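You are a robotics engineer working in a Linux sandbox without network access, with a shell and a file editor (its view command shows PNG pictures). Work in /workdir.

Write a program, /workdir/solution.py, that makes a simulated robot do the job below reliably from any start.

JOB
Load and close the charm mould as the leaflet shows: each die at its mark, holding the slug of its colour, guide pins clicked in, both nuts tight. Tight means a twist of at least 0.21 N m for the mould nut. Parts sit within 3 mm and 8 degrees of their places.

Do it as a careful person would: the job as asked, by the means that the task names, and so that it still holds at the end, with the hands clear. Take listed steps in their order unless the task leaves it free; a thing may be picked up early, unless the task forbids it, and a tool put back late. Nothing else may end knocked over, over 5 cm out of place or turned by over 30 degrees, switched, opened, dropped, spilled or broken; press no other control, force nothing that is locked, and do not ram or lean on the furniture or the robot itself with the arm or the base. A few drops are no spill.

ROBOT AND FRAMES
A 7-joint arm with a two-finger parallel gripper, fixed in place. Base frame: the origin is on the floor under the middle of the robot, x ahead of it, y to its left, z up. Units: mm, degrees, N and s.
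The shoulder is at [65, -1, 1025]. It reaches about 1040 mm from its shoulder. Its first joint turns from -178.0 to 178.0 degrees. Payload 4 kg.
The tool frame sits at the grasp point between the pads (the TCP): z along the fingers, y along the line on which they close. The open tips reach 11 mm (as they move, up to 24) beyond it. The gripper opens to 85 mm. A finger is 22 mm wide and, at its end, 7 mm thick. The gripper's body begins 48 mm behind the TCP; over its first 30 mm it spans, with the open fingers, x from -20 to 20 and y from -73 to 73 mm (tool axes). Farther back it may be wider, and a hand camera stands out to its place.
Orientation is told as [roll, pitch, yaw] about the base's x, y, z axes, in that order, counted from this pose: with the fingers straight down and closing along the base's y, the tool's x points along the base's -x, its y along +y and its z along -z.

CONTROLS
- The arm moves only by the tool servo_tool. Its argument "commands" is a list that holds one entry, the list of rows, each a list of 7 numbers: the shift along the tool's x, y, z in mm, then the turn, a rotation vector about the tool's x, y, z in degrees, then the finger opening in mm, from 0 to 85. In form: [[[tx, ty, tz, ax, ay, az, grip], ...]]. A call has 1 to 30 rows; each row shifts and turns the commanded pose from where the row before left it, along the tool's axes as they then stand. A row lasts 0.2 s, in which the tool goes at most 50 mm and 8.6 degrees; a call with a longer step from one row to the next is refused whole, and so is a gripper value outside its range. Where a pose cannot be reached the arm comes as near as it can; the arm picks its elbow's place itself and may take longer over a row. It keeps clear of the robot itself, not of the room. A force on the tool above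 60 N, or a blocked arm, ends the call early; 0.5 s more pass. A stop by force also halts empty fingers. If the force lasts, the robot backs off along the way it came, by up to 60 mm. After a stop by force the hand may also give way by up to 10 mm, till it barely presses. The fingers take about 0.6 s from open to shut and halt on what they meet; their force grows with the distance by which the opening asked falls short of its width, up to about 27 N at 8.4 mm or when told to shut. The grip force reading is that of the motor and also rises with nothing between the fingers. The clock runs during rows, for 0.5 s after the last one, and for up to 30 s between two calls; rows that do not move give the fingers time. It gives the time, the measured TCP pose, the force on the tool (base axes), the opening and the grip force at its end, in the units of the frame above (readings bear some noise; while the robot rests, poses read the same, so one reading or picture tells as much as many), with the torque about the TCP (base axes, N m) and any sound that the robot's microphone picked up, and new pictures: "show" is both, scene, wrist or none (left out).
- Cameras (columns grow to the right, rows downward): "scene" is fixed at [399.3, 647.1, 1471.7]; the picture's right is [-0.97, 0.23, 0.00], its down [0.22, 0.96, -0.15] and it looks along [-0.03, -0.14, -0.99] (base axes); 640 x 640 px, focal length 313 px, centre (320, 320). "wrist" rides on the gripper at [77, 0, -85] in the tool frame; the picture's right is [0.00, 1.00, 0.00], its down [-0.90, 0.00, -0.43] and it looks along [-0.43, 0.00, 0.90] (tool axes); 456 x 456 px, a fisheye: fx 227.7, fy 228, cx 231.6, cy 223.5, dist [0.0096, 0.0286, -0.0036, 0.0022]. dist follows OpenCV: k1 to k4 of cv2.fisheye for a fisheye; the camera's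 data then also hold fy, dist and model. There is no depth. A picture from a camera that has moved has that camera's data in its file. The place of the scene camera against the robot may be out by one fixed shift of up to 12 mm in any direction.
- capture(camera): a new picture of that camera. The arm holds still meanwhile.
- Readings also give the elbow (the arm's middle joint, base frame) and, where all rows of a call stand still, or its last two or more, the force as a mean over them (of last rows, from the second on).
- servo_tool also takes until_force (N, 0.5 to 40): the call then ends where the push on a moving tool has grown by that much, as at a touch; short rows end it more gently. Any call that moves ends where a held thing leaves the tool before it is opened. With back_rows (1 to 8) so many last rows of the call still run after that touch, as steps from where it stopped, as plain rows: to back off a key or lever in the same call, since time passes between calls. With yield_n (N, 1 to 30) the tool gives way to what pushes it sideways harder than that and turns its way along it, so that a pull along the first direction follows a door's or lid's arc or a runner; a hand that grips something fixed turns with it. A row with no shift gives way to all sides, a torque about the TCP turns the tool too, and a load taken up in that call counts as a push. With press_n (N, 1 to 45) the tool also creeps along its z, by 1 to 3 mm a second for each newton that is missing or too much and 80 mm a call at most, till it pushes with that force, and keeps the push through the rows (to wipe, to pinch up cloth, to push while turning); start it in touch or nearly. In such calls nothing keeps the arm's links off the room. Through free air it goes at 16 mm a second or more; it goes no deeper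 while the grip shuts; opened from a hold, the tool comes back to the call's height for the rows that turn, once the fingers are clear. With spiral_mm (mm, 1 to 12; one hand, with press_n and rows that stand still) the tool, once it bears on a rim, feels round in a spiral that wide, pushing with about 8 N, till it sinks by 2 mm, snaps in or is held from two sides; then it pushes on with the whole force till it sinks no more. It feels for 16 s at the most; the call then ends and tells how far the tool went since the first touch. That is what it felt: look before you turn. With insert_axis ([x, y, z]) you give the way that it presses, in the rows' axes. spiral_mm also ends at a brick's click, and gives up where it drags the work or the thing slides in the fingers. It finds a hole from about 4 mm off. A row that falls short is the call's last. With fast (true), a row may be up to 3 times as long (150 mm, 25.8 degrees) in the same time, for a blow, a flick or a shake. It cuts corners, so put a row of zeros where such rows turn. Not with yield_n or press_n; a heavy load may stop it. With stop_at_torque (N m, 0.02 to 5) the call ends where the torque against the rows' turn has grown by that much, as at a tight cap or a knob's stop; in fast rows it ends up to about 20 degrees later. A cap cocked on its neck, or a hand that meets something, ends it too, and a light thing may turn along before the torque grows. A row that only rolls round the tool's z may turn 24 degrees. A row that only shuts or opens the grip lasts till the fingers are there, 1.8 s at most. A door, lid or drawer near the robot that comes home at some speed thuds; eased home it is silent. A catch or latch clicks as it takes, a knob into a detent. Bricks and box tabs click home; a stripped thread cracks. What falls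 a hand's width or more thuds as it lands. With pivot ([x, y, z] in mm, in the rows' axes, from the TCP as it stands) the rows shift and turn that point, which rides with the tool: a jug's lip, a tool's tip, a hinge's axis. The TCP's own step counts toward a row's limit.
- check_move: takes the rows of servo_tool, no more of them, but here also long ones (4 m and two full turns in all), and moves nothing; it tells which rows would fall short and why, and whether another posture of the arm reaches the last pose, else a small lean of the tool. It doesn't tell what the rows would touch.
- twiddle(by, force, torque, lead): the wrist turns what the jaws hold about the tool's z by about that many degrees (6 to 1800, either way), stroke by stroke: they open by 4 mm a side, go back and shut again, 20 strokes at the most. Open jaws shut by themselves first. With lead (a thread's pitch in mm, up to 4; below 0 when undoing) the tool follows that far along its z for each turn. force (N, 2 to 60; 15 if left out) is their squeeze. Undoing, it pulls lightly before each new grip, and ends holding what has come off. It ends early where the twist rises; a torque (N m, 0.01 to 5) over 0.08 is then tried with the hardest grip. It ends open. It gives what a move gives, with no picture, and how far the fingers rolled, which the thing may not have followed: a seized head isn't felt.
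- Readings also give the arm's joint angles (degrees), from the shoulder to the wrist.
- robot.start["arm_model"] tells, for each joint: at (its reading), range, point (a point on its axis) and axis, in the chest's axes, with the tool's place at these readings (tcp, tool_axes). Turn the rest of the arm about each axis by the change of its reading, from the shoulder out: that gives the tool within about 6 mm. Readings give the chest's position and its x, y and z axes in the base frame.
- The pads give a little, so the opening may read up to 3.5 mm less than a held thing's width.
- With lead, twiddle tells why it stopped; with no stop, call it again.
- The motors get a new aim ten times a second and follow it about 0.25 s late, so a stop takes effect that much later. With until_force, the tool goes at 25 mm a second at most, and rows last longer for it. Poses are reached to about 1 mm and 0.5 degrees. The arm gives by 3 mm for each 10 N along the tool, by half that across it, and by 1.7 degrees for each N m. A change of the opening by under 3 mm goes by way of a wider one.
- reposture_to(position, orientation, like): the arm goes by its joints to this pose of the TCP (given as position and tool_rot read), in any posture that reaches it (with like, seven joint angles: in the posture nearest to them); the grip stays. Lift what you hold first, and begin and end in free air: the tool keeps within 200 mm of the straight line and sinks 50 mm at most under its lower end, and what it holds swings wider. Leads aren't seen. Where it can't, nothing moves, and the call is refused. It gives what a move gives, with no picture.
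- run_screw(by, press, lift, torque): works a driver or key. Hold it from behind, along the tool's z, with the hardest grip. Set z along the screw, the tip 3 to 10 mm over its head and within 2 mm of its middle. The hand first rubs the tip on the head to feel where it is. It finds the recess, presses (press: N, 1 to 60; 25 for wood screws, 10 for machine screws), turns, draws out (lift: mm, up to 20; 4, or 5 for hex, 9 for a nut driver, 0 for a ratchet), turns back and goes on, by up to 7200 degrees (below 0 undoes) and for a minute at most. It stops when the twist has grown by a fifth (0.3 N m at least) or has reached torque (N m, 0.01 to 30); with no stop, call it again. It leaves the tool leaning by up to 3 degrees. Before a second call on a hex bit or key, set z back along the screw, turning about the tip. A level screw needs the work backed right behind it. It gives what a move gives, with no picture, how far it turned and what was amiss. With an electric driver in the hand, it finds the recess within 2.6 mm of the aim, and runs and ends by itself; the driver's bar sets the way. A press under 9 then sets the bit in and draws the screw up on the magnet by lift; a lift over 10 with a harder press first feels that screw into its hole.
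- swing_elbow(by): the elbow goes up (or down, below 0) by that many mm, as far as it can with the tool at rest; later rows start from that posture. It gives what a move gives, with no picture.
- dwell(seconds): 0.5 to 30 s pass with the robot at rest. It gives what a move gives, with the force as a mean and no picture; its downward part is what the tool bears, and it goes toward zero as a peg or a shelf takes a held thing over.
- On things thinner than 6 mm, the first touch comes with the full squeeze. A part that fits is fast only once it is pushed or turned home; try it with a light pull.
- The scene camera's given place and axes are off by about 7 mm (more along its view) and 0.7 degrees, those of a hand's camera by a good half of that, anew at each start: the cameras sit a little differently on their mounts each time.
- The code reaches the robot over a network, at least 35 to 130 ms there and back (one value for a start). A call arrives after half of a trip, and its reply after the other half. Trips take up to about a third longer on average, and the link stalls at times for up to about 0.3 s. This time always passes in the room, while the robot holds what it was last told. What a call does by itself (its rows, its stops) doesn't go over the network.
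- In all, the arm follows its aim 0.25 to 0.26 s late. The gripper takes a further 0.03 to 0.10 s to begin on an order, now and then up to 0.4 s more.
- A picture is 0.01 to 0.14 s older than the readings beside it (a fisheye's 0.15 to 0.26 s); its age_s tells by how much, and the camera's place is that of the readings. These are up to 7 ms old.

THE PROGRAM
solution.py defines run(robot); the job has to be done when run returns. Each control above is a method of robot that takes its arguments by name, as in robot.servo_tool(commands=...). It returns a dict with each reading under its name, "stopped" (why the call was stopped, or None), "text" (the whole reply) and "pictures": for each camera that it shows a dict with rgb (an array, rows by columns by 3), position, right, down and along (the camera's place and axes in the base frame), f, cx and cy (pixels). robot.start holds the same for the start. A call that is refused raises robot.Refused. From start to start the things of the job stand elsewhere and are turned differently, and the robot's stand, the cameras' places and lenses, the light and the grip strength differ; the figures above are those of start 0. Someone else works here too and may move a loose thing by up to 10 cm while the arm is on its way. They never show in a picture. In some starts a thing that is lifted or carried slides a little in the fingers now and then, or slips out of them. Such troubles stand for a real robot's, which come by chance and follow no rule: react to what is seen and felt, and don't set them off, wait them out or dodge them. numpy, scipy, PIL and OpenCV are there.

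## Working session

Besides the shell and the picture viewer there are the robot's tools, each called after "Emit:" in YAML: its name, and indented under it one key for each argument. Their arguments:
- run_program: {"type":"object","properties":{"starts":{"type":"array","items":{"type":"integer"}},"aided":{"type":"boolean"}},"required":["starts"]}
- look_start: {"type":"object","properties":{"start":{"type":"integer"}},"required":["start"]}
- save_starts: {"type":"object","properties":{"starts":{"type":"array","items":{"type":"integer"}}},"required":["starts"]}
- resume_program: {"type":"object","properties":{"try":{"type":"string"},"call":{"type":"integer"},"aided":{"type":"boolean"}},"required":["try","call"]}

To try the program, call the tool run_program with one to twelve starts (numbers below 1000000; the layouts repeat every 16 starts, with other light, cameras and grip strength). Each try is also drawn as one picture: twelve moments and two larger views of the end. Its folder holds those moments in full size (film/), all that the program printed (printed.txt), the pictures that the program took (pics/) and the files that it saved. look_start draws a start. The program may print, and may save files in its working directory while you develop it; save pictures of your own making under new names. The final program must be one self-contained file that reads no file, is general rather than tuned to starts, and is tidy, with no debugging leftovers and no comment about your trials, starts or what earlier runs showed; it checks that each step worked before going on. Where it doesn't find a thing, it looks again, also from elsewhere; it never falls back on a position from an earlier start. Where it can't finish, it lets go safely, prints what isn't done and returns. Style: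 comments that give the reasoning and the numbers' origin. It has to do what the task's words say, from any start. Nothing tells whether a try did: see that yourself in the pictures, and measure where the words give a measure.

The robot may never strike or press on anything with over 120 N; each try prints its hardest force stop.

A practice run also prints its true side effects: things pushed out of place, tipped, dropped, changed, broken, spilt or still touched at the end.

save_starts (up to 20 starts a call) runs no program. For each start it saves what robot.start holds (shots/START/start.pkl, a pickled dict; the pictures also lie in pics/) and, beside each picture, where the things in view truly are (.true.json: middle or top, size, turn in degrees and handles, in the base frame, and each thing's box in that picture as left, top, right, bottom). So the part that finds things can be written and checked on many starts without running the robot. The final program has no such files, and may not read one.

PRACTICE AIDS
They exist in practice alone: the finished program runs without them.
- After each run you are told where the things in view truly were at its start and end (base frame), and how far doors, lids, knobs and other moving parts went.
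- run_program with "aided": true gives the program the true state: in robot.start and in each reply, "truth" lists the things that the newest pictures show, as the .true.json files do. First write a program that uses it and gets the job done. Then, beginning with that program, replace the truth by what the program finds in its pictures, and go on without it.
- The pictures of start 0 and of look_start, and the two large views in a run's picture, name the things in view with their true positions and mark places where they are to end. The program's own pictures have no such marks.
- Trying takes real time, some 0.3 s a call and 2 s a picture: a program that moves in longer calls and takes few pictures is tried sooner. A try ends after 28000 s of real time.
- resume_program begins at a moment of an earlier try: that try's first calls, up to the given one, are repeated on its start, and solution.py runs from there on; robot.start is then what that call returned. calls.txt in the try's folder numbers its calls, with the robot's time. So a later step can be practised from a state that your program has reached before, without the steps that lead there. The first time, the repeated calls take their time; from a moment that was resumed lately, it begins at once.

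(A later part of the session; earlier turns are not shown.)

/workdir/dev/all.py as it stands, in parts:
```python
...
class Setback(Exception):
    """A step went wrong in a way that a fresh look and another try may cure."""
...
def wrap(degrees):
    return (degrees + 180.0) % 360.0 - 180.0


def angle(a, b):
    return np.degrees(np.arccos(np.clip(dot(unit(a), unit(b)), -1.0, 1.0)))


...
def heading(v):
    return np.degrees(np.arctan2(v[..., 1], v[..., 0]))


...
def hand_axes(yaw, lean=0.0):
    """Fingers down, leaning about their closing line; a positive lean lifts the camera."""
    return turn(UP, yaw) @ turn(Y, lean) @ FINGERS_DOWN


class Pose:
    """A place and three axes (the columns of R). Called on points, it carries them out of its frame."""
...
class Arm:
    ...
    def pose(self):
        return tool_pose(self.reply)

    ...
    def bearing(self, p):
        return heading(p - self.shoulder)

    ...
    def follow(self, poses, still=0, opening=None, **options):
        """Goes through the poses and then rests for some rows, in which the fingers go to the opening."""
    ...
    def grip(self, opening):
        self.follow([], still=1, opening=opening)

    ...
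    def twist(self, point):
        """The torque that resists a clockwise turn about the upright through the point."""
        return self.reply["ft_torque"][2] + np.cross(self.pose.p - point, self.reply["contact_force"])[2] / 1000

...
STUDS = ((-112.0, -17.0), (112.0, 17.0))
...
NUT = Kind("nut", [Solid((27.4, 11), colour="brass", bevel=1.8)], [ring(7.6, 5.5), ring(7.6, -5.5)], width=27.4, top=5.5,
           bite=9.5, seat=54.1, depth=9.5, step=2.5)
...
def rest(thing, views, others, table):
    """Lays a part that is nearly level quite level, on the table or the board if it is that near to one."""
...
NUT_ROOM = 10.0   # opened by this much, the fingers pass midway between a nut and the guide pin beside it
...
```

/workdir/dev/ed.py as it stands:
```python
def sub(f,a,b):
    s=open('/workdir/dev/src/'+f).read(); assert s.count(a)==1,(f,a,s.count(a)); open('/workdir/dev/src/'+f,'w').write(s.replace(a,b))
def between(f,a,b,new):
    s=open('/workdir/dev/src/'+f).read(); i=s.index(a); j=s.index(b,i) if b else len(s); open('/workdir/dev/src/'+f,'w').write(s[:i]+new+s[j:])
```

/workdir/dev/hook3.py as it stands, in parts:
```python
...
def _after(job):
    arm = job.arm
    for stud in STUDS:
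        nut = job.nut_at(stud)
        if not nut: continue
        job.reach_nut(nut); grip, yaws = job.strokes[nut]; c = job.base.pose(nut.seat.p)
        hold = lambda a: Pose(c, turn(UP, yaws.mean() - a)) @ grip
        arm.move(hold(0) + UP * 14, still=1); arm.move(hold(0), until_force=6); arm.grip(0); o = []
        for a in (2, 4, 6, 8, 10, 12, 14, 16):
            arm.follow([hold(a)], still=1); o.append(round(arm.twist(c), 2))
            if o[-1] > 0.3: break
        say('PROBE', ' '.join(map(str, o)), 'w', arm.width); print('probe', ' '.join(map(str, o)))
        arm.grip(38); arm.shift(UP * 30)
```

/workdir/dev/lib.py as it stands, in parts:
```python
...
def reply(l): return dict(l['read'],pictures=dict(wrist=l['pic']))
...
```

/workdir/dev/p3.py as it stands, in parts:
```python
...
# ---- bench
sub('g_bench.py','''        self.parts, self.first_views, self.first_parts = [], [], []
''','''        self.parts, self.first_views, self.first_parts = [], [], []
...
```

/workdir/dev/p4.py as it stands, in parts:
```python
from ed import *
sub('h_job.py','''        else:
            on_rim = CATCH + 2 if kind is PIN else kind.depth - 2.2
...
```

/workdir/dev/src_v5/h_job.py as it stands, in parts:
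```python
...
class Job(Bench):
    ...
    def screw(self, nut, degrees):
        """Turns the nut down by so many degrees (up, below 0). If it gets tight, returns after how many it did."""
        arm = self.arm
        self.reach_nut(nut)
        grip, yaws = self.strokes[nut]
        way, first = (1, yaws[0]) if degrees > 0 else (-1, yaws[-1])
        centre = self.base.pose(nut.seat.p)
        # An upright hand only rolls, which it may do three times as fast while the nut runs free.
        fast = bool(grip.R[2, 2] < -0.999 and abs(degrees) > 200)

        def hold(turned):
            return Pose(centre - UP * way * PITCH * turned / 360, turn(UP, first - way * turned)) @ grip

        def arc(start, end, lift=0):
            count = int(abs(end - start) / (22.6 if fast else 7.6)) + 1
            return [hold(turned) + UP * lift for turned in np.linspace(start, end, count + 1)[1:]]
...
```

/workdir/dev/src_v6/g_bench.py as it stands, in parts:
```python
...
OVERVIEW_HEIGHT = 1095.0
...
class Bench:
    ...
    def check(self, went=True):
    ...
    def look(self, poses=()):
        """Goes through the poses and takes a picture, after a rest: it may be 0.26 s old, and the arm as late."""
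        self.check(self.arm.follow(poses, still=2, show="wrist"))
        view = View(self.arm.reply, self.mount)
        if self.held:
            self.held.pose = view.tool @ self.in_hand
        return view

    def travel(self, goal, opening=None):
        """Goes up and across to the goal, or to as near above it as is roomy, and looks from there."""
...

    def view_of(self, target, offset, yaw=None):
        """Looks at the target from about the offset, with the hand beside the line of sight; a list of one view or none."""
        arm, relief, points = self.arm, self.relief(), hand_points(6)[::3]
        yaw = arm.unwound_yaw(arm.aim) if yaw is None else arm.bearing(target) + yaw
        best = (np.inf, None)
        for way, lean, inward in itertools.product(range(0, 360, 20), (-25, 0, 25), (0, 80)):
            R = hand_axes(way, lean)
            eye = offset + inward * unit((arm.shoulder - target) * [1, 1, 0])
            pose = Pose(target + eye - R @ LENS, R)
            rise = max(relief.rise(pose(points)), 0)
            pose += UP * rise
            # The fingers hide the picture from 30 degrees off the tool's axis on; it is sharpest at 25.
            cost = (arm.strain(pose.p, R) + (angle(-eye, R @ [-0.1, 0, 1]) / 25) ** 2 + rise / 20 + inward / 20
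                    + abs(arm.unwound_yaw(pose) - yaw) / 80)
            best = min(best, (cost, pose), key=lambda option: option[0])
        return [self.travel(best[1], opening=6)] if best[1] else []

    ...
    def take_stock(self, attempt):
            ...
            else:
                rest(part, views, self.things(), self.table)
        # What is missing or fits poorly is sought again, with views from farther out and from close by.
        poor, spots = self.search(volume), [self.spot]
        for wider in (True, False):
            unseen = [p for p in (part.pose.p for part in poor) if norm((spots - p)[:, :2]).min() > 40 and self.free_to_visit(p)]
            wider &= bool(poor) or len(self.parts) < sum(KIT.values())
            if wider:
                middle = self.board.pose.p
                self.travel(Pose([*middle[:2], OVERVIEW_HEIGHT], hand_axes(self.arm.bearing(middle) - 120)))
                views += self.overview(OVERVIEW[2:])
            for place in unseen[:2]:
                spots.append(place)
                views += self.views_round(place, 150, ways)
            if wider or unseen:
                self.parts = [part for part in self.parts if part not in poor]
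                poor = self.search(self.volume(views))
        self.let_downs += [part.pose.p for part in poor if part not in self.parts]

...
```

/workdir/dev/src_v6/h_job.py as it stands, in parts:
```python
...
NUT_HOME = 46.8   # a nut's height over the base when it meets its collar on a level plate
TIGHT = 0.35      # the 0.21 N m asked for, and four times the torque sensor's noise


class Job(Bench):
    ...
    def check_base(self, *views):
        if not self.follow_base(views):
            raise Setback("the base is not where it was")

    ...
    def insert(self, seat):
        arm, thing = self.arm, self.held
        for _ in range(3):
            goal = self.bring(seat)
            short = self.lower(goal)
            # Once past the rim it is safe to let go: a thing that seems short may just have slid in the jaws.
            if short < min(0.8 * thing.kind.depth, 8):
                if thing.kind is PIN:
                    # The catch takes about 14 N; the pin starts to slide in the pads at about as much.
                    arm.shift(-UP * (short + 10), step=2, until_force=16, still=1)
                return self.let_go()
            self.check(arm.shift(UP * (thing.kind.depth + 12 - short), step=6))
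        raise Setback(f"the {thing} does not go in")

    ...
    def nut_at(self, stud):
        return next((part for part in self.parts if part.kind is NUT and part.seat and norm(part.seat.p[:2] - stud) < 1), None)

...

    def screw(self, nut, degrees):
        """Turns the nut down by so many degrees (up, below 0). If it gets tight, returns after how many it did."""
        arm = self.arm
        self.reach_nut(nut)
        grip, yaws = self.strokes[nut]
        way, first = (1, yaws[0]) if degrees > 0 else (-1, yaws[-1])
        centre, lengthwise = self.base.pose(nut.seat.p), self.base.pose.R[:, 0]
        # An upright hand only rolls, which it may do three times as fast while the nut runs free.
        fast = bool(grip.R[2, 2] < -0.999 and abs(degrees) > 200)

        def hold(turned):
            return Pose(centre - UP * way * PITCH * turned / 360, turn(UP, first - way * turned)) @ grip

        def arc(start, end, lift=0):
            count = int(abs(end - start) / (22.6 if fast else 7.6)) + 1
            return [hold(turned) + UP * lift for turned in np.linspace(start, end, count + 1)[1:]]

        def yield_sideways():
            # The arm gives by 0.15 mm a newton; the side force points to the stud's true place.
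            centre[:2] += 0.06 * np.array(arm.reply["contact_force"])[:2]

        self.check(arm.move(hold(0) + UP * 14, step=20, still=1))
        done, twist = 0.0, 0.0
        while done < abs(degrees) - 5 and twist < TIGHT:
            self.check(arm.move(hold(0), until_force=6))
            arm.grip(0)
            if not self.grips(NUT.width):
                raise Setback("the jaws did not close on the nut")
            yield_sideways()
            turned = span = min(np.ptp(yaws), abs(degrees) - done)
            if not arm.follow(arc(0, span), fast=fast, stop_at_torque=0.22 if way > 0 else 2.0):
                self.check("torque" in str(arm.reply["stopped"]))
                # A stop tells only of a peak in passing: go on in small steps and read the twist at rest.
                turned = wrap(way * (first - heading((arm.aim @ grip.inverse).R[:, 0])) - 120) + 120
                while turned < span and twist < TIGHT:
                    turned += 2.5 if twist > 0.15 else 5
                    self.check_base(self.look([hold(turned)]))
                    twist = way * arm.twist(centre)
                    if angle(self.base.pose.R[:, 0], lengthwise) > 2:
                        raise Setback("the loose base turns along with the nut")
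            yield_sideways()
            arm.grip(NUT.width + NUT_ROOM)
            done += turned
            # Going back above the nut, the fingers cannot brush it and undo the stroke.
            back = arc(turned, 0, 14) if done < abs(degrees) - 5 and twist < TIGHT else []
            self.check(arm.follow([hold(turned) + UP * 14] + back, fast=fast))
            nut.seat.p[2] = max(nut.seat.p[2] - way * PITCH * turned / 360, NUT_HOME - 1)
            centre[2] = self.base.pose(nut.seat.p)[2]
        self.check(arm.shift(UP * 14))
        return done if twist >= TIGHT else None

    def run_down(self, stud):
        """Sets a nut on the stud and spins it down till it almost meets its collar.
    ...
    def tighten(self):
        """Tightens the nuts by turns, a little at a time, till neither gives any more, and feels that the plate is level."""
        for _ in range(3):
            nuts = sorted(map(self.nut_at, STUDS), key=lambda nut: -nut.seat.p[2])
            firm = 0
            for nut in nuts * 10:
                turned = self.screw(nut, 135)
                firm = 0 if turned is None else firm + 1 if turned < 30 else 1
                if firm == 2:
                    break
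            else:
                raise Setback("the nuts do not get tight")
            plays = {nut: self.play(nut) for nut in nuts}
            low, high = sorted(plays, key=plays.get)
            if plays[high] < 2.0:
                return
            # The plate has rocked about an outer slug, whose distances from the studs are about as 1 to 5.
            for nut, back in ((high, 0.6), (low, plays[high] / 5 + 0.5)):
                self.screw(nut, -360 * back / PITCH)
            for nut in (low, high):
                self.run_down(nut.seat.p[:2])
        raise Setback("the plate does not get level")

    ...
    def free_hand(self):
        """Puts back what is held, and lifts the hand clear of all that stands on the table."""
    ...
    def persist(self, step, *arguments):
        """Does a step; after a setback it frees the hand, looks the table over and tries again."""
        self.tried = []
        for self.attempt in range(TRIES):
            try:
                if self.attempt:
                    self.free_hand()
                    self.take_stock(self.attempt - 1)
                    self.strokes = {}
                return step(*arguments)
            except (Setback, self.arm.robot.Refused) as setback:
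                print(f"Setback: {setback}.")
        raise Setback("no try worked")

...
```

```bash
cd /workdir/dev; cat src/d_vision.py src/e_search.py
```

```text
# ------------------------------------------------------------------------------------------- vision

def colour_maps(rgb):
    """How surely each pixel has each of the kit's colours, from 0 to 1.

    The limits lie between the kit's hues and saturations: wood stays under 0.5 in saturation and brass
    over 0.6; steel and table are nearly colourless and serve for the white balance.
    """
    _, sat, val = cv2.split(cv2.cvtColor(rgb, cv2.COLOR_RGB2HSV))
    neutral = (sat < 0.2) & (val > 0.45) & (val < 0.97)
    if neutral.sum() > 2000:
        cast = rgb[neutral].mean(0)
        rgb = rgb * (cast.mean() / cast) ** 0.7
    hue, sat, val = cv2.split(cv2.cvtColor(cv2.GaussianBlur(rgb, (0, 0), 0.6), cv2.COLOR_RGB2HSV))

    def tint(middle, reach, pale, full):
        return ramp(np.abs(wrap(hue - middle)), reach + 5, reach) * ramp(sat, pale, full) * ramp(val, 0.08, 0.16)

    # Glare pales the yellow parts, but leaves their hue apart from wood's.
    maps = {"red": tint(0, 14, 0.3, 0.45), "blue": tint(221, 14, 0.26, 0.4), "green": tint(128, 26, 0.2, 0.34),
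            "yellow": np.maximum(tint(53, 11, 0.44, 0.58), tint(57, 9, 0.22, 0.34)), "brass": tint(39, 9, 0.47, 0.6),
            "wood": tint(37, 10, 0.17, 0.27), "dark": ramp(val, 0.52, 0.2) * ramp(sat * val, 0.16, 0.1)}
    # A steel pin has no colour of its own; it stands out from the median of its surroundings by being thin.
    root = (np.sqrt(np.clip(rgb, 0, 1)) * 255).astype(np.uint8)
    maps["thin"] = ramp(cv2.GaussianBlur(norm(root - cv2.medianBlur(root, 31).astype(np.float32)), (0, 0), 1.5), 6, 30)
    return {name: (values * 255).astype(np.uint8) for name, values in maps.items()}


class View:
    """One picture of the wrist camera (an OpenCV fisheye)."""

    def __init__(self, reply, mount):
        picture = reply["pictures"]["wrist"]
        self.rgb = picture["rgb"].astype(np.float32) / 255
        self.focal = np.array([picture["f"], picture["fy"]])
        self.centre = np.array([picture["cx"], picture["cy"]])
        self.bend = np.r_[picture["dist"][::-1], 1.0]
        # The TCP reading and the picture's own axes are the steady readings; the mount links them to the lens.
        self.rider = Pose(reply["position"], np.array([picture[key] for key in ("right", "down", "along")]).T)
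        self.tool = tool_pose(reply)
        self.camera = self.rider @ mount
        self.maps = colour_maps(self.rgb)
        self.maps["clear"] = self._clear(reply["grip_width"])

    def _clear(self, opening):
        """Set where a pixel is inside the lens's circle and not on the hand."""
        clear = np.zeros(self.rgb.shape[:2], np.uint8)
        cv2.circle(clear, self.centre.astype(int).tolist(), int(1.08 * self.focal[0]), 1, -1)
        pieces = hand_pieces(opening)
        for piece in [pieces[0], *pieces[-4:]]:
            uv = self.project(self.tool(piece.reshape(-1, 3)))
            cv2.fillConvexPoly(clear, cv2.convexHull(uv.round().astype(np.int32)), 0)
        return cv2.erode(clear, np.ones((5, 5)), borderValue=0) * np.uint8(255)

    def project(self, points):
        q = self.camera.inverse(points)
        across = np.hypot(q[..., 0], q[..., 1]) + 1e-9
        off_axis = np.arctan2(across, q[..., 2])
        return q[..., :2] * (off_axis * np.polyval(self.bend, off_axis ** 2) / across)[..., None] * self.focal + self.centre

    def rays(self, uv):
        """Unit directions in the camera's axes."""
        flat = (uv - self.centre) / self.focal
        off_axis = bent = norm(flat)
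        for _ in range(8):
            off_axis = bent / np.polyval(self.bend, off_axis ** 2)
        return np.concatenate([unit(flat) * np.sin(off_axis)[..., None], np.cos(off_axis)[..., None]], -1)

    def sample(self, name, uv):
        """The named map (or "rgb") at the pixels; uv has the shape (..., n, 2)."""
        image = self.rgb if name == "rgb" else self.maps[name]
        grid = uv.astype(np.float32).reshape(-1, uv.shape[-2], 2)
        values = (cv2.remap(image, grid, None, cv2.INTER_CUBIC) if name == "rgb"
                  else cv2.remap(image, grid, None, cv2.INTER_LINEAR) / np.float32(255))
        return values.reshape(uv.shape[:-1] + image.shape[2:])


def calibrate(views, mount):
    """Gives the views the mount at which matched features' rays meet; returns it and the points where they do.

    The camera's given place is several millimetres off, more than the parts' play.
    """
    sift = cv2.SIFT_create(contrastThreshold=0.015, enable_precise_upscale=True)
    features = []
    for view in views:
        grey = (cv2.cvtColor(view.rgb, cv2.COLOR_RGB2GRAY) * 255).astype(np.uint8)
        mask = cv2.erode(view.maps["clear"], np.ones((13, 13)))
        spots, codes = sift.detectAndCompute(grey, mask)
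        if len(spots) > 10:
            features.append((view.rider, view.rays(np.array([spot.pt for spot in spots])), codes))
    matches = [[(rider.p, rider.R, rays[k]) for (rider, rays, _), k in ((a, best.queryIdx), (b, best.trainIdx))]
               for a, b in itertools.combinations(features, 2) if norm(a[0].p - b[0].p) > 25
               for best, second in cv2.BFMatcher().knnMatch(a[2], b[2], k=2) if best.distance < 0.75 * second.distance]
    if len(matches) < 150:
        raise Setback("too little texture to calibrate the camera")
    place, axes, rays = (np.array([[side[k] for side in match] for match in matches]) for k in range(3))

    def geometry(x):
        eyes = place + axes @ (mount.p + x[:3])
        sights = np.einsum("nkij,nkj->nki", axes, rays @ (turn(x[3:], 1) @ mount.R).T)
        return eyes[:, 0], eyes[:, 1] - eyes[:, 0], sights[:, 0], sights[:, 1]

    def misses(x):
        _, baseline, first, second = geometry(x)
        a, b = np.cross(baseline, first), np.cross(baseline, second)
        return views[0].focal[0] * dot(a, second) / np.sqrt(dot(a, a) + dot(b, b))

    x = np.zeros(6)
    for pixels in (2.0, 0.3):
        x = least_squares(misses, x, loss="cauchy", f_scale=pixels).x
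    eye, baseline, first, second = geometry(x)
    across = np.cross(first, second)
    depth = dot(np.cross(baseline, second), across) / dot(across, across)
    good = (np.abs(misses(x)) < 0.6) & (norm(across) > 0.06) & (depth > 80)
    found = Pose(mount.p + x[:3], turn(x[3:], 1) @ mount.R)
    for view in views:
        view.camera = view.rider @ found
    return found, (eye + first * depth[:, None])[good]


def model_edges(thing, view, others):
    """Points on the thing's outline and rims that the view can see, their directions, and the colour inside."""
    eye = thing.pose.inverse(view.camera.p)
    lines = [(rim, None) for rim in thing.kind.rims]
    for solid in thing.kind.solids:
        if solid.outlined:
            sights = unit(solid.corners - eye)
            flat = sights @ swing(UP, sights.mean(0))
            order = cv2.convexHull((flat[:, :2] / flat[:, 2:]).astype(np.float32), returnPoints=False)[:, 0]
            lines.append((solid.corners[np.r_[order, order[0]]], thing.colour if solid.colour == "own" else solid.colour))
    samples = [along(line, thing.kind.step) for line, _ in lines]
    points = thing.pose(np.vstack([p for p, _ in samples]))
    directions = np.vstack([d for _, d in samples]) @ thing.pose.R.T
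    colours = np.concatenate([[colour or ""] * len(p) for (p, _), (_, colour) in zip(samples, lines)])
    lookout = points[:, None] + unit(view.camera.p - points)[:, None] * np.r_[2:20:3, 20:130:7][:, None]
    seen = (view.sample("clear", view.project(points)) > 0.99) & (thing.distance(lookout).min(1) > -0.5)
    for other in others:
        if other is not thing and norm(other.pose.p - thing.pose.p) < other.kind.radius + thing.kind.radius + 100:
            seen &= other.distance(lookout).min(1) > (-0.5 if other.kind.radius > 50 else 0.3)
    return points[seen], directions[seen], colours[seen]


def picture_edges(view, points, directions, colours, reach):
    """Looks up to reach pixels across each model edge for the picture's edge.

    Returns the normal of the plane through the lens and the edge found, and how distinct that is (0 to 1).
    """
    uv = view.project(points)
    run = unit(view.project(points + directions) - uv)
    out = run[:, ::-1] * [1, -1]
    offsets = np.arange(-reach - 2, reach + 2.1, 0.5)
    across = uv[:, None] + offsets[:, None] * out[:, None]
    profile = np.mean([view.sample("rgb", across + k * run[:, None]) for k in (-1, 0, 1)], axis=0)
    slope = norm(ndimage.gaussian_filter1d(np.sqrt(np.abs(profile)), 1.3, axis=1, order=1))
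    weight = np.ones_like(slope)
    for colour in set(colours) - {""}:
        own = view.sample(colour, across[colours == colour])
        weight[colours == colour, 4:-4] = np.clip(own[:, :-8] - own[:, 8:], 0, 1) * 0.9 + 0.1
    weight *= view.sample("clear", across) > 0.5
    peak = (slope >= np.roll(slope, 1, 1)) & (slope > np.roll(slope, -1, 1)) & (np.abs(offsets) <= reach)
    # Grain makes slopes of about 0.004 a sample, the kit's edges 0.015 and more.
    merit = peak * weight * np.sqrt(slope) * np.exp(-(offsets / reach) ** 2)
    k, rows = merit.argmax(1).clip(1, len(offsets) - 2), np.arange(len(uv))
    before, at, after = slope[rows, k - 1], slope[rows, k], slope[rows, k + 1]
    shift = offsets[k] + 0.25 * (after - before) / (2 * at - before - after + 1e-9)
    sights = view.rays(uv + np.clip(shift, -reach, reach)[:, None] * out) @ view.camera.R.T
    distinct = (merit[rows, k] > 0) * ramp(at, 0.004, 0.012) * ramp(weight[rows, k], -0.4, 0.55)
    return unit(np.cross(sights, directions)), distinct


def fit(thing, views, others=(), shift=(20, 20, 20), tilt=(30, 30, 30), reaches=(5, 3, 2), frame=np.eye(3)):
    """Moves the thing till its edges lie on those in the views; its score is the share of them that then do.

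    shift and tilt say how far it may be from its present pose, along and about the frame's axes.
    """
    start = thing.pose
    stiffness = np.r_[1 / np.array(shift), 1 / np.radians(tilt)]
    thing.score = 0.0
    for reach in reaches:
        found = []
        for view in views:
            points, directions, colours = model_edges(thing, view, others)
            if len(points) >= 6:
                normals, distinct = picture_edges(view, points, directions, colours, reach)
                normals *= (view.focal[0] / norm(points - view.camera.p))[:, None]
                found.append((thing.pose.inverse(points), normals, normals @ view.camera.p, distinct))
        if not found:
            break
        local, normals, offsets, distinct = map(np.concatenate, zip(*found))
        for _ in range(5):
            points = thing.pose(local)
            miss = dot(normals, points) - offsets
            weight = np.sqrt(distinct) / (1 + (miss / (0.45 * reach)) ** 2)
            rows = np.c_[normals @ frame, np.cross(points - thing.pose.p, normals) @ frame] * weight[:, None]
            moved = np.r_[(thing.pose.p - start.p) @ frame, np.radians(rotvec(thing.pose.R @ start.R.T)) @ frame]
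            step = np.linalg.solve(rows.T @ rows + np.diag(stiffness ** 2), -rows.T @ (miss * weight) - stiffness ** 2 * moved)
            thing.pose = Pose(thing.pose.p + frame @ step[:3], turn(frame @ step[3:], np.degrees(1)) @ thing.pose.R)
        thing.score = np.sum(distinct * np.exp(-(miss / 1.0) ** 2)) / (len(miss) + 2)
    return thing.score


# ------------------------------------------------------------------------------------------- search

# Scores of fits: the kit's parts reach 0.6 to 0.95, from afar less; look-alikes stay under 0.6.
FAINT, LIKELY, CERTAIN = 0.35, 0.5, 0.68
Blob = collections.namedtuple("Blob", "p cells lengthwise contrast")


class Volume:
    """For a grid over the table, how well the views agree that a cell has each colour.

    The agreement is a geometric mean: it lets one of many views be blocked, but wants at least two.
    """

    STEP = 2.5

    def __init__(self, views, low, high, heights):
        self.views = views
        ticks = [heights] + [np.arange(low[k], high[k], self.STEP) for k in (1, 0)]
        self.points = np.stack(np.meshgrid(*map(np.float32, ticks), indexing="ij")[::-1], -1)
        count = np.zeros(self.points.shape[:3], np.float32)
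        self.agreement = {colour: np.zeros_like(count) for colour in views[0].maps if colour != "clear"}
        for view, k in itertools.product(views, range(len(heights))):
            uv = view.project(self.points[k]).astype(np.float32)
            seen = view.sample("clear", uv) > 0.99
            count[k] += seen
            for colour, total in self.agreement.items():
                total[k] += np.log(view.sample(colour, uv) + 0.08) * seen
        for total in self.agreement.values():
            total[:] = (np.exp(total / np.maximum(count, 1)) - 0.08) * (count >= 2)

    def blobs(self, colour, size, least):
        """The patches of about this size that stand out, the clearest first."""
        volume, sigma = self.agreement[colour], size / 4 / self.STEP
        near, far = (ndimage.gaussian_filter(volume, (0.8, s, s), mode="constant") for s in (sigma, 2.5 * sigma))
        bump = near - far
        cells = np.argwhere((bump == ndimage.maximum_filter(bump, (5, 7, 7))) & (bump > least))
        found = []
        for k, j, i in sorted(cells.tolist(), key=lambda cell: -bump[tuple(cell)])[:150]:
            patches, _ = ndimage.label(volume[k] > 0.5 * volume[k, j, i])
            patch = self.points[k][patches == patches[j, i]].astype(float)
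            patch = patch[norm(patch - self.points[k, j, i]) < 70]
            lengthwise = np.linalg.svd(patch - patch.mean(0), full_matrices=False)[2][0]
            # A part stands out to nearly every side, unlike a corner or a strip of something larger.
            inner, outer = (ndimage.map_coordinates(volume[k], (ring(share * size / self.STEP, 0, j, i)[1:, :2]).T, order=1)
                            for share in (0.66, 1.64))
            found.append(Blob(self.points[k, j, i].astype(float), patch, heading(lengthwise), np.percentile(inner - outer, 30)))
        return found


def nearest(views, point):
    return sorted(views, key=lambda view: norm(view.camera.p - point))[:7]


def best_fit(kind, colour, poses, views, others, reaches=(5, 4), **options):
    """The thing that fits best when started from each of the poses."""
    tries = [Thing(kind, pose, colour) for pose in poses]
    views = nearest(views, poses[0].p)
    for thing in tries:
        fit(thing, views, others, reaches=reaches, **options)
    best = max(tries, key=lambda thing: thing.score)
    fit(best, views, others, reaches=(3, 2), **options)
    return best


def find_base(volume):
    """The base shows by its marks in a row, of which one may be missed; they also tell whose pocket is which."""
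    marks = [(colour, blob.p) for colour in COLOURS for blob in volume.blobs(colour, 14, 0.02)[:30] if len(blob.cells) < 70]
    slots = np.array([[x, MARK_Y, 0] for x in POCKETS])
    guesses = []
    for (_, a), (_, b) in itertools.permutations(marks, 2):
        for i, j in ((0, 3), (0, 2), (1, 3)):
            if abs(norm((b - a)[:2]) - (POCKETS[j] - POCKETS[i])) < 6:
                R = turn(UP, heading(b - a))
                pose = Pose((a + b) / 2 - R @ (slots[i] + slots[j]) / 2, R)
                votes = len({colour for colour, p in marks if norm((pose(slots) - p) * [1, 1, 0.5]).min() < 7})
                if votes >= 3:
                    guesses.append((votes, pose))
    found = []
    for _, pose in sorted(guesses, key=lambda guess: -guess[0])[:10]:
        found.append(best_fit(BASE, None, [pose], volume.views, (), tilt=(0.3, 0.3, 5)))
        if found[-1].score > 0.7:
            break
    base = max((base for base in found if base.score > 0.5), key=lambda base: base.score, default=None)
    if not base:
        raise Setback("the mould base is not to be seen")
    spots = base.pose(slots[:, None] + ring(5, 0, count=6))
    tints = {colour: sum(view.sample(colour, view.project(spots)).mean(1) for view in volume.views) for colour in COLOURS}
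    base.marks = max(itertools.permutations(COLOURS), key=lambda order: sum(tints[c][k] for k, c in enumerate(order)))
    return base


def find_board(volume, table):
    """The rectangle of the board's size with the most wood inside it and the least around it."""
    wood, points = volume.agreement["wood"][0, ::2, ::2], volume.points[0, ::2, ::2]
    y, x = np.mgrid[-46:47, -46:47] * 2 * volume.STEP
    best = (-1, None)
    for yaw in range(0, 180, 2):
        outside = (np.abs(np.dstack([x, y]) @ turn(UP, yaw)[:2, :2]) - BOARD.solids[0].half[:2]).max(-1)
        inner, outer = (outside > -25) & (outside < 0), (outside > 0) & (outside < 15)
        match = cv2.filter2D(wood, -1, inner / inner.sum() - outer / outer.sum(), borderType=cv2.BORDER_CONSTANT)
        if match.max() > best[0]:
            best = (match.max(), Pose([*points.reshape(-1, 3)[match.argmax(), :2], table + 4.5], turn(UP, yaw)))
    board = best_fit(BOARD, None, [best[1]], volume.views, (), shift=(9, 9, 1), tilt=(0.05, 0.05, 3))
    if board.score < 0.3:
        raise Setback("the board with the parts is not to be seen")
    return board


def standing_pins(places, views, others):
    """Pins fitted upright at each of the places, the best first."""
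    pins = [best_fit(PIN, None, [Pose(p)], views, others, shift=(4, 4, 1), tilt=(1, 1, 1)) for p in places]
    return sorted(pins, key=lambda pin: -pin.score)


def socket_places(board):
    return [board.pose((x, y, 4.5 + PIN.top)) for x, y in SOCKETS]


def orient_board(board, views):
    """The pins in their sockets tell which end of the board is which."""
    ends = [Thing(BOARD, board.pose @ Pose((0, 0, 0), turn(UP, yaw))) for yaw in (0, 180)]
    board.pose = max(ends, key=lambda end: sum(pin.score for pin in standing_pins(socket_places(end), views, [end]))).pose


def find_leaflet(cloud, table, views, toward):
    """The steep plane through most of the high feature points, and its end on the side of the point toward."""
    high = cloud[(cloud[:, 2] > table + 70) & (cloud[:, 2] < table + 290)]
    if len(high) < 20:
        return None
    trios = high[np.random.default_rng(0).integers(len(high), size=(600, 3))]
    normals = unit(np.cross(trios[:, 1] - trios[:, 0], trios[:, 2] - trios[:, 0]))
    on_plane = (np.abs(high @ normals.T - dot(normals, trios[:, 0])) < 4) & (np.abs(normals[:, 2]) < 0.6) & (norm(normals) > 0.5)
    points = high[on_plane[:, on_plane.sum(0).argmax()]]
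    if len(points) < 20:
        return None
    middle = points.mean(0)
    normal = np.linalg.svd(points - middle, full_matrices=False)[2][2]
    across = unit(np.cross(normal, UP))
    across *= np.sign(across @ (toward - middle))
    upward = np.cross(across, normal)
    upward *= np.sign(upward[2])
    length, _, height = 2 * LEAFLET.solids[0].half
    # The print ends a little short of the sheet; the fit finds the edge itself.
    middle = middle + across * (np.percentile((points - middle) @ across, 97) - length / 2)
    middle = middle + upward * ((table - middle[2]) / upward[2] + height / 2)
    R = np.c_[across, np.cross(upward, across), upward]
    return best_fit(LEAFLET, None, [Pose(middle + across * s, R) for s in range(0, 70, 10)], views, (),
                    shift=(10, 3, 3), tilt=(2, 0.5, 2), frame=R)


def lying_pins(volume, table):
    """Poses at which the views agree on streaks of a pin's size, and how well: steel has no colour to go by."""
    step, found = 1.5, []
    low, high = volume.points[0, 0, 0], volume.points[0, -1, -1]
    grid = np.dstack(np.meshgrid(np.arange(low[0], high[0], step), np.arange(low[1], high[1], step), 0.0)).astype(np.float32)
    window = np.dstack(np.mgrid[-32:33, -32:33][::-1]) * step
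    # It lies on the table, the board, the loose plate or the base.
    for floor in (0, 9, 17, BASE_HEIGHT):
        grid[..., 2] = table + floor + PIN.width / 2
        streaks, total = 0, 0.3
        for view in volume.views:
            uv = view.project(grid)
            flat = np.sqrt(np.abs(view.sample("rgb", uv)))
            slope = (cv2.Sobel(flat, -1, 1, 0) + 1j * cv2.Sobel(flat, -1, 0, 1)) / 8
            weight = (view.sample("clear", uv) > 0.99) * (200 / np.maximum(norm(grid - view.camera.p), 200)) ** 2
            # Squared as complex numbers, opposite slopes add up; those of wood grain stay under 0.025.
            streaks = streaks + weight * (slope ** 2).sum(-1) / ((np.abs(slope) ** 2).sum(-1) + 0.025 ** 2)
            total = total + weight
        for way in range(0, 180, 10):
            long, wide = np.abs(window @ turn(UP, way)[:2, :2]).transpose(2, 0, 1)
            on, beyond, beside = (long < 25) & (wide < 6), (np.abs(long - 40) < 8) & (wide < 6), (long < 25) & (np.abs(wide - 11) < 3)
            match = cv2.filter2D(np.float32(-(streaks / total * np.exp(-2j * np.radians(way))).real), -1,
                                 on / on.sum() - 0.7 * beyond / beyond.sum() - 0.2 * beside / beside.sum())
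            found += [(match[j, i], Pose(grid[j, i], turn(UP, way) @ turn(Y, 90)))
                      for j, i in np.argwhere((match > 0.2) & (match == cv2.dilate(match, np.ones((15, 15)))))]
    found = sorted(found, key=lambda entry: -entry[0])[:400]
    return [(match, pose) for k, (match, pose) in enumerate(found)
            if all(norm((pose.p - better.p)[:2]) > 10 for _, better in found[:k])]


def unlike_steel(pin, views, others):
    """Edges alone may be those of a shadow or a strip of wood; a pin also shows nearly whole and has no colour."""
    axis = pin.pose(np.outer(np.linspace(-24, 24, 13), UP))
    views = [view for view in nearest(views, pin.pose.p) if view.sample("clear", view.project(axis)).mean() > 0.5]
    shown, whole = (sum(len(model_edges(pin, view, hiding)[0]) for view in views) + 1 for hiding in (others, ()))
    tints = [max(view.sample(name, view.project(axis)).mean() for name in ("wood", *COLOURS)) for view in views]
    return 0.4 * ramp(shown / whole, 0.8, 0.2) + 0.3 * ramp(np.mean(tints or 1), 0.15, 0.6)


def starting_poses(kind, blob, stance):
    """Where fits may start for a blob."""
    if kind is PLATE and stance in ("standing", "propped") and len(blob.cells) > 60:
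        tips = [(0, 0)] if stance == "standing" else itertools.product((-12, 0, 12), (-10, -5, 0, 5, 10))
        return [Pose(blob.cells.mean(0), turn(UP, blob.lengthwise) @ turn(X, roll) @ turn(Y, pitch)) @ Pose(-UP * z)
                for roll, pitch in tips for z in (10, 18)]
    if kind is PLATE or kind is PIN and stance != "standing":
        return []
    if stance == "lying":
        return [Pose(blob.p, turn(UP, yaw) @ turn(Y, 90)) for yaw in range(0, 180 if kind.round else 360, 30)]
    places, tips, yaws = [blob.p], [np.eye(3)], [0] if kind.round else (0, 22, 45, 67)
    if stance == "beside":
        # A shadow or glare may draw a blob aside.
        places, yaws = blob.p + ring(14, 0, count=6)[1:], yaws[::2]
    if stance == "propped":
        tips = [turn(turn(UP, way) @ X, 20) for way in (0, 90, 180, 270)]
    return [Pose(place, tip @ turn(UP, yaw)) for place in places for tip in tips for yaw in yaws]


def overlap(thing, others):
    """How deep the thing's skin lies in any of the others, the deepest tenth aside."""
    skin = thing.pose(thing.kind.skin[::23])
    return max((-np.percentile(other.distance(skin), 10) for other in others), default=0.0)


def rest(thing, views, others, table):
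    """Lays a part that is nearly level quite level, on the table or the board if it is that near to one."""
    axis = thing.pose.R[:, 2]
    normals = [axis, unit(UP - axis * axis[2])] if thing.kind.round else thing.pose.R.T
    normal = max(normals, key=lambda normal: abs(normal[2]))
    tip = swing(normal * np.sign(normal[2]), UP)
    if norm(rotvec(tip)) > thing.kind.askew:
        return False
    thing.pose = thing.pose.turned(tip, thing.pose.p)
    gaps = thing.pose(thing.kind.corners)[:, 2].min() - table - np.array([0, 2 * BOARD.solids[0].half[2]])
    gap = gaps[np.abs(gaps).argmin()]
    if abs(gap) < 2:
        thing.pose += -UP * gap
    fit(thing, nearest(views, thing.pose.p), others, shift=(3, 3, 0.1 if abs(gap) < 2 else 2), tilt=(0.02, 0.02, 5), reaches=(3, 2))
    return True


def find_parts(volume, kind, colour, others, relief, count, doubt):
    """Up to count loose parts of a kind; doubt tells for a thing how much speaks for its being a look-alike."""
    def gap(pose):
        return relief.headroom(pose(kind.skin), 0)

    def promise(blob):
        return (blob.contrast + 0.1) * np.exp(-5 * doubt(Thing(kind, Pose(blob.p), colour)))

    def starts(stance):
        if kind is PIN and stance == "lying":
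            streaks = sorted(lying_pins(volume, relief.table), key=lambda entry: 2 * doubt(Thing(PIN, entry[1])) - entry[0])
            return [[pose @ Pose((0, 0, z), turn(X, yaw)) for z in (-4, 4) for yaw in (-4, 4)] for _, pose in streaks[:12]]
        return [[pose if kind is PLATE else pose + -UP * gap(pose) for pose in starting_poses(kind, blob, stance)] for blob in blobs]

    blobs = sorted((blob for blob in volume.blobs(colour or kind.solids[-1].colour or "thin", kind.width, 0.05)
                    if all(other.distance(blob.p) > 0 for other in others if other.kind.radius < 50)), key=promise)[:-13:-1]
    found = []
    for stance in ("standing", "propped", "lying", "beside"):
        for poses in starts(stance):
            if poses and all(thing.distance(poses[0].p) > 3 for thing, plain in found if plain):
                # Glare may shift a blob by a fifth of the part's width.
                thing = best_fit(kind, colour, poses, volume.views, others, reaches=(max(kind.width // 3.4, 5), 5, 4))
                if kind is DIE:
                    # Only its bore tells which way up a die is, and a bore in glare shows weakly.
                    upset = best_fit(DIE, colour, [thing.pose @ Pose((0, 0, 0), turn(X, 180))], volume.views, others, reaches=())
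                    thing = upset if upset.score > thing.score + 0.15 else thing
                if thing.score > FAINT:
                    level = rest(thing, volume.views, others, relief.table)
                    sunk = max(overlap(thing, others), relief.table - thing.pose(kind.corners)[:, 2].min())
                    thing.score -= doubt(thing) + 0.1 * ramp(gap(thing.pose), 5, 12) + ramp(sunk, 2.8, 5)
                    thing.score -= unlike_steel(thing, volume.views, others) if kind is PIN else 0
                    # Only a level part that fits well makes it needless to try the other stances.
                    found.append((thing, level and thing.score > CERTAIN))
        found.sort(key=lambda entry: -entry[0].score)
        found = [entry for k, entry in enumerate(found)
                 if all(better.distance(entry[0].pose.p) > 3 for better, _ in found[:k])]
        if sum(plain or thing.score > CERTAIN + 0.1 and stance != "standing" for thing, plain in found) >= count:
            break
    return [thing for thing, _ in found[:count] if thing.score > FAINT]
```

```bash
cd /workdir/dev; cat > q1.py <<'EOF'
from ed import *
f='h_job.py'
sub(f,'''TIGHT = 0.35      # the 0.21 N m asked for, and four times the torque sensor's noise
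''','''TIGHT = 0.21      # the twist asked for
NOISE = 0.04      # the scatter of one torque reading
''')
sub(f,'''    def screw(self, nut, degrees):
''','''    def wring(self, hold, turned, span, centre):
        """Goes on with a stroke in small steps and reads the twist at rest. Returns how far it came, and whether the nut is tight."""
        arm, lengthwise = self.arm, self.base.pose.R[:, 0]
        twists, narrowest = [0.0, 0.0], arm.width
        while turned < span:
            turned += 2.5 if twists[-1] > 0.7 * TIGHT else 5
            self.check_base(self.look([hold(turned)]))
            if angle(self.base.pose.R[:, 0], lengthwise) > 2:
                raise Setback("the loose base turns along with the nut")
            twists.append(arm.twist(centre))
            narrowest = min(narrowest, arm.width)
            # The nut's corners prise weak jaws open at about 0.3 N m; then there is no more margin to be had.
            margin = NOISE if arm.width > narrowest + 1.5 else 2 * NOISE
            if twists[-1] > TIGHT + 3.5 * NOISE or np.convolve(twists, [1 / 3] * 3, "valid").max() > TIGHT + margin:
                return turned, True
        return turned, False

    def screw(self, nut, degrees):
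''')
sub(f,'''        centre, lengthwise = self.base.pose(nut.seat.p), self.base.pose.R[:, 0]
''','''        centre = self.base.pose(nut.seat.p)
''')
sub(f,'''        done, twist = 0.0, 0.0
        while done < abs(degrees) - 5 and twist < TIGHT:
''','''        done, tight = 0.0, False
        while done < abs(degrees) - 5 and not tight:
''')
between(f,'''            if not arm.follow(arc(0, span), fast=fast''','''            yield_sideways()
            arm.grip(NUT.width + NUT_ROOM)''','''            if not arm.follow(arc(0, span), fast=fast, stop_at_torque=TIGHT if way > 0 else 2.0):
                self.check(way > 0 and "torque" in str(arm.reply["stopped"]))
                # A stop tells only of a peak in passing.
                turned = wrap(first - heading((arm.aim @ grip.inverse).R[:, 0]) - 120) + 120
                turned, tight = self.wring(hold, turned, span, centre)
''')
sub(f,'''if done < abs(degrees) - 5 and twist < TIGHT else []''','''if done < abs(degrees) - 5 and not tight else []''')
sub(f,'''        return done if twist >= TIGHT else None''','''        return done if tight else None''')
sub(f,'''        for _ in range(3):
            nuts = sorted(map(self.nut_at, STUDS)''','''        for stud in STUDS:
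            if not self.nut_at(stud):
                self.run_down(stud)
        for _ in range(3):
            nuts = sorted(map(self.nut_at, STUDS)''')
sub(f,'if turned < 30 else 1','if turned < 50 else 1')
sub(f,'''        try:
            self.free_hand()
        except Setback:
            self.arm.grip(self.arm.width + 10)
''','''        try:
            self.free_hand()
            self.withdraw()
        except (Setback, self.arm.robot.Refused):
            self.arm.grip(self.arm.width + 10)
''')
g='g_bench.py'
sub(g,'''                middle = self.board.pose.p
                self.travel(Pose([*middle[:2], OVERVIEW_HEIGHT], hand_axes(self.arm.bearing(middle) - 120)))
''','''                self.withdraw()
''')
sub(g,'''    def view_of(self, target, offset, yaw=None):''','''    def withdraw(self):
        """Goes to high over the board."""
        middle = self.board.pose.p
        self.travel(Pose([*middle[:2], OVERVIEW_HEIGHT], hand_axes(self.arm.bearing(middle) - 120)))

    def view_of(self, target, offset, yaw=None):''')
EOF
cp -r src src_v6b 2>/dev/null; python3 q1.py && ./build.sh && sed -n '/def wring/,/def run_down/p' src/h_job.py; python3 w24.py all | tail -60
```

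```text
    def wring(self, hold, turned, span, centre):
        """Goes on with a stroke in small steps and reads the twist at rest. Returns how far it came, and whether the nut is tight."""
        arm, lengthwise = self.arm, self.base.pose.R[:, 0]
        twists, narrowest = [0.0, 0.0], arm.width
        while turned < span:
            turned += 2.5 if twists[-1] > 0.7 * TIGHT else 5
            self.check_base(self.look([hold(turned)]))
            if angle(self.base.pose.R[:, 0], lengthwise) > 2:
                raise Setback("the loose base turns along with the nut")
            twists.append(arm.twist(centre))
            narrowest = min(narrowest, arm.width)
            # The nut's corners prise weak jaws open at about 0.3 N m; then there is no more margin to be had.
            margin = NOISE if arm.width > narrowest + 1.5 else 2 * NOISE
            if twists[-1] > TIGHT + 3.5 * NOISE or np.convolve(twists, [1 / 3] * 3, "valid").max() > TIGHT + margin:
                return turned, True
        return turned, False

    def screw(self, nut, degrees):
        """Turns the nut down by so many degrees (up, below 0). If it gets tight, returns after how many it did."""
        arm = self.arm
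        self.reach_nut(nut)
        grip, yaws = self.strokes[nut]
        way, first = (1, yaws[0]) if degrees > 0 else (-1, yaws[-1])
        centre = self.base.pose(nut.seat.p)
        # An upright hand only rolls, which it may do three times as fast while the nut runs free.
        fast = bool(grip.R[2, 2] < -0.999 and abs(degrees) > 200)

        def hold(turned):
            return Pose(centre - UP * way * PITCH * turned / 360, turn(UP, first - way * turned)) @ grip

        def arc(start, end, lift=0):
            count = int(abs(end - start) / (22.6 if fast else 7.6)) + 1
            return [hold(turned) + UP * lift for turned in np.linspace(start, end, count + 1)[1:]]

        def yield_sideways():
            # The arm gives by 0.15 mm a newton; the side force points to the stud's true place.
            centre[:2] += 0.06 * np.array(arm.reply["contact_force"])[:2]

        self.check(arm.move(hold(0) + UP * 14, step=20, still=1))
        done, tight = 0.0, False
        while done < abs(degrees) - 5 and not tight:
            self.check(arm.move(hold(0), until_force=6))
            arm.grip(0)
            if not self.grips(NUT.width):
                raise Setback("the jaws did not close on the nut")
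            yield_sideways()
            turned = span = min(np.ptp(yaws), abs(degrees) - done)
            if not arm.follow(arc(0, span), fast=fast, stop_at_torque=TIGHT if way > 0 else 2.0):
                self.check(way > 0 and "torque" in str(arm.reply["stopped"]))
                # A stop tells only of a peak in passing.
                turned = wrap(first - heading((arm.aim @ grip.inverse).R[:, 0]) - 120) + 120
                turned, tight = self.wring(hold, turned, span, centre)
            yield_sideways()
            arm.grip(NUT.width + NUT_ROOM)
            done += turned
            # Going back above the nut, the fingers cannot brush it and undo the stroke.
            back = arc(turned, 0, 14) if done < abs(degrees) - 5 and not tight else []
            self.check(arm.follow([hold(turned) + UP * 14] + back, fast=fast))
            nut.seat.p[2] = max(nut.seat.p[2] - way * PITCH * turned / 360, NUT_HOME - 1)
            centre[2] = self.base.pose(nut.seat.p)[2]
        self.check(arm.shift(UP * 14))
        return done if tight else None

    def run_down(self, stud):
017_start111 483 moved 1.3 fz 1.2 fl 2.8 42 | w 26.6 26.6
    017_start111 3 strokes
017_start115 591 moved 1.0 fz -0.8 fl 2.3 24 24 13 17 10 4 0 -6 28 28 36 | w 27.6 25.7
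017_start115 614 moved 1.5 fz 0.5 fl 3.9 20 21 24 20 22 20 22 26 24 22 26 28 30 31 40 | w 25.9 25.9
017_start115 633 moved 1.6 fz 0.5 fl 3.2 27 22 26 21 15 12 9 5 -3 19 45 | w 27.5 26.5
017_start115 647 moved 1.5 fz 2.5 fl 1.2 15 6 3 -5 31 42 | w 28.1 26.0
    017_start115 4 strokes
017_start118 644 moved 99.0 fz 0.0 fl 3.8 28 32 23 8 4 28 39 | w 27.8 27.8
017_start118 681 moved 0.0 fz 0.4 fl 2.3 30 20 25 19 9 1 -10 19 35 34 46 | w 28.1 25.8
017_start118 705 moved 0.8 fz 2.7 fl 1.5 20 17 23 26 24 28 25 27 23 31 28 33 34 35 32 37 | w 27.1 27.1
017_start118 714 moved 0.5 fz 2.3 fl 2.5 42 | w 27.4 27.4
    017_start118 4 strokes
017_start119 569 moved 1.6 fz -4.7 fl 5.2 28 35 | w 26.4 26.4
017_start119 600 moved 1.0 fz -0.0 fl 3.1 23 21 21 17 26 18 22 25 28 25 27 29 25 18 18 14 11 6 -11 25 35 36 | w 27.5 26.1
017_start119 609 moved 0.7 fz 0.0 fl 5.3 37 | w 26.8 26.8
    017_start119 3 strokes
017_start122 494 moved 1.5 fz 1.7 fl 2.6 22 27 25 34 35 | w 25.9 25.9
017_start122 518 moved 1.2 fz 0.1 fl 2.9 19 16 13 20 23 19 22 33 25 25 28 29 28 30 35 37 | w 25.9 25.9
017_start122 527 moved 0.4 fz 0.4 fl 2.5 53 | w 26.3 26.3
    017_start122 3 strokes
017_start124 493 moved 1.1 fz 0.6 fl 1.5 24 30 28 23 27 26 15 17 13 -8 -9 29 33 37 | w 28.0 25.8
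017_start124 511 moved 0.7 fz 2.8 fl 1.7 22 26 20 24 21 27 19 25 35 | w 26.0 26.0
017_start124 531 moved 99.0 fz 0.7 fl 3.1 18 23 25 18 26 23 3 23 20 13 35 47 | w 26.7 27.2
017_start124 564 moved 0.3 fz -1.3 fl 2.0 18 15 18 3 -3 -12 40 | w 27.8 26.1
017_start124 576 moved 1.2 fz -0.0 fl 3.3 32 33 33 38 | w 26.0 26.0
    017_start124 5 strokes
018_start112 571 moved 0.9 fz -4.6 fl 4.1 40 | w 27.0 27.0
018_start112 608 moved 1.5 fz 1.5 fl 3.1 16 14 16 16 23 21 20 21 19 24 17 15 21 24 16 21 17 18 24 29 21 22 21 29 26 20 27 24 25 | w 25.6 25.8
018_start112 617 moved 0.9 fz -1.3 fl 5.9 46 | w 27.3 27.3
018_start112 631 moved 0.9 fz 3.9 fl 1.2 33 27 33 28 34 36 | w 26.0 26.0
    018_start112 4 strokes
018_start113 459 moved 0.2 fz 0.4 fl 1.8 20 14 22 29 29 34 30 39 | w 26.2 26.5
018_start113 475 moved 0.6 fz 0.1 fl 2.5 18 21 22 26 25 29 31 35 | w 25.9 25.9
018_start113 486 moved 0.1 fz 0.3 fl 1.1 25 30 35 | w 26.8 27.2
018_start113 536 moved 0.8 fz -2.0 fl 2.8 22 36 32 34 32 31 29 22 23 24 26 14 8 11 4 0 -5 31 33 33 23 33 32 30 16 16 18 12 1 1 -6 7 19 27 23 29 22 20 18 16 12 9 | w 25.7 27.7
018_start113 546 moved 0.4 fz 0.4 fl 2.7 43 | w 26.5 26.5
018_start113 592 moved 0.5 fz -0.4 fl 3.1 27 18 25 22 18 22 23 16 14 10 0 -6 18 26 30 25 25 22 25 29 18 22 15 9 0 -2 -7 22 33 27 34 29 24 29 23 14 11 7 | w 26.7 28.0
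018_start113 602 moved 0.3 fz 2.0 fl 1.0 38 | w 26.5 26.5
018_start113 644 moved 0.8 fz 0.0 fl 3.0 21 28 25 26 26 17 25 16 11 1 4 -5 15 30 34 31 28 28 27 21 24 16 11 2 -1 -6 5 25 20 23 26 22 18 20 | w 26.8 27.3
018_start113 668 moved 0.8 fz 1.2 fl 2.8 32 26 22 20 19 24 26 21 11 -4 6 -7 20 43 | w 26.5 25.9
018_start113 689 moved 0.5 fz 0.0 fl 3.3 20 24 26 18 16 10 8 8 -2 -7 28 29 34 | w 27.2 26.9
018_start113 698 moved 0.7 fz 0.1 fl 1.8 43 | w 26.7 26.7
    018_start113 11 strokes
018_start114 731 moved 1.1 fz -3.4 fl 1.8 37 | w 27.6 27.6
018_start114 755 moved 0.8 fz 3.3 fl 3.6 17 15 20 18 27 16 28 21 20 28 27 26 29 29 31 36 | w 25.6 26.2
018_start114 764 moved 0.3 fz -1.0 fl 3.2 51 | w 26.0 26.0
    018_start114 3 strokes
018_start117 562 moved 1.1 fz -4.3 fl 1.5 22 31 30 28 34 28 25 21 16 23 14 12 8 -1 | w 25.9 27.2
018_start117 596 moved 0.9 fz 0.6 fl 1.5 11 16 15 17 14 12 0 -1 -11 18 22 23 18 26 17 26 16 28 23 25 27 31 31 34 32 42 | w 27.7 25.8
018_start117 616 moved 0.6 fz -1.7 fl 3.1 26 32 25 21 20 21 9 10 6 -6 -1 42 | w 26.6 25.9
018_start117 625 moved 0.9 fz 0.2 fl 2.1 37 | w 26.0 26.0
    018_start117 4 strokes
018_start120 506 moved 0.7 fz -3.0 fl 2.1 18 26 23 23 27 39 | w 25.9 25.7
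018_start120 539 moved 0.8 fz 0.1 fl 2.6 17 17 17 13 20 14 10 2 -4 -3 20 18 24 25 20 25 21 20 23 31 31 33 34 35 38 | w 27.6 26.1
018_start120 548 moved 0.6 fz 2.5 fl 3.1 45 | w 26.5 26.5
    018_start120 3 strokes
018_start121 593 moved 0.7 fz 1.4 fl 2.3 32 29 28 41 | w 27.7 27.3
018_start121 618 moved 1.0 fz 1.7 fl 1.2 16 15 14 21 20 26 21 22 29 20 26 24 29 32 29 32 35 | w 25.9 25.8
018_start121 627 moved 0.2 fz 0.3 fl 3.0 65 | w 26.8 26.8
    018_start121 3 strokes
```

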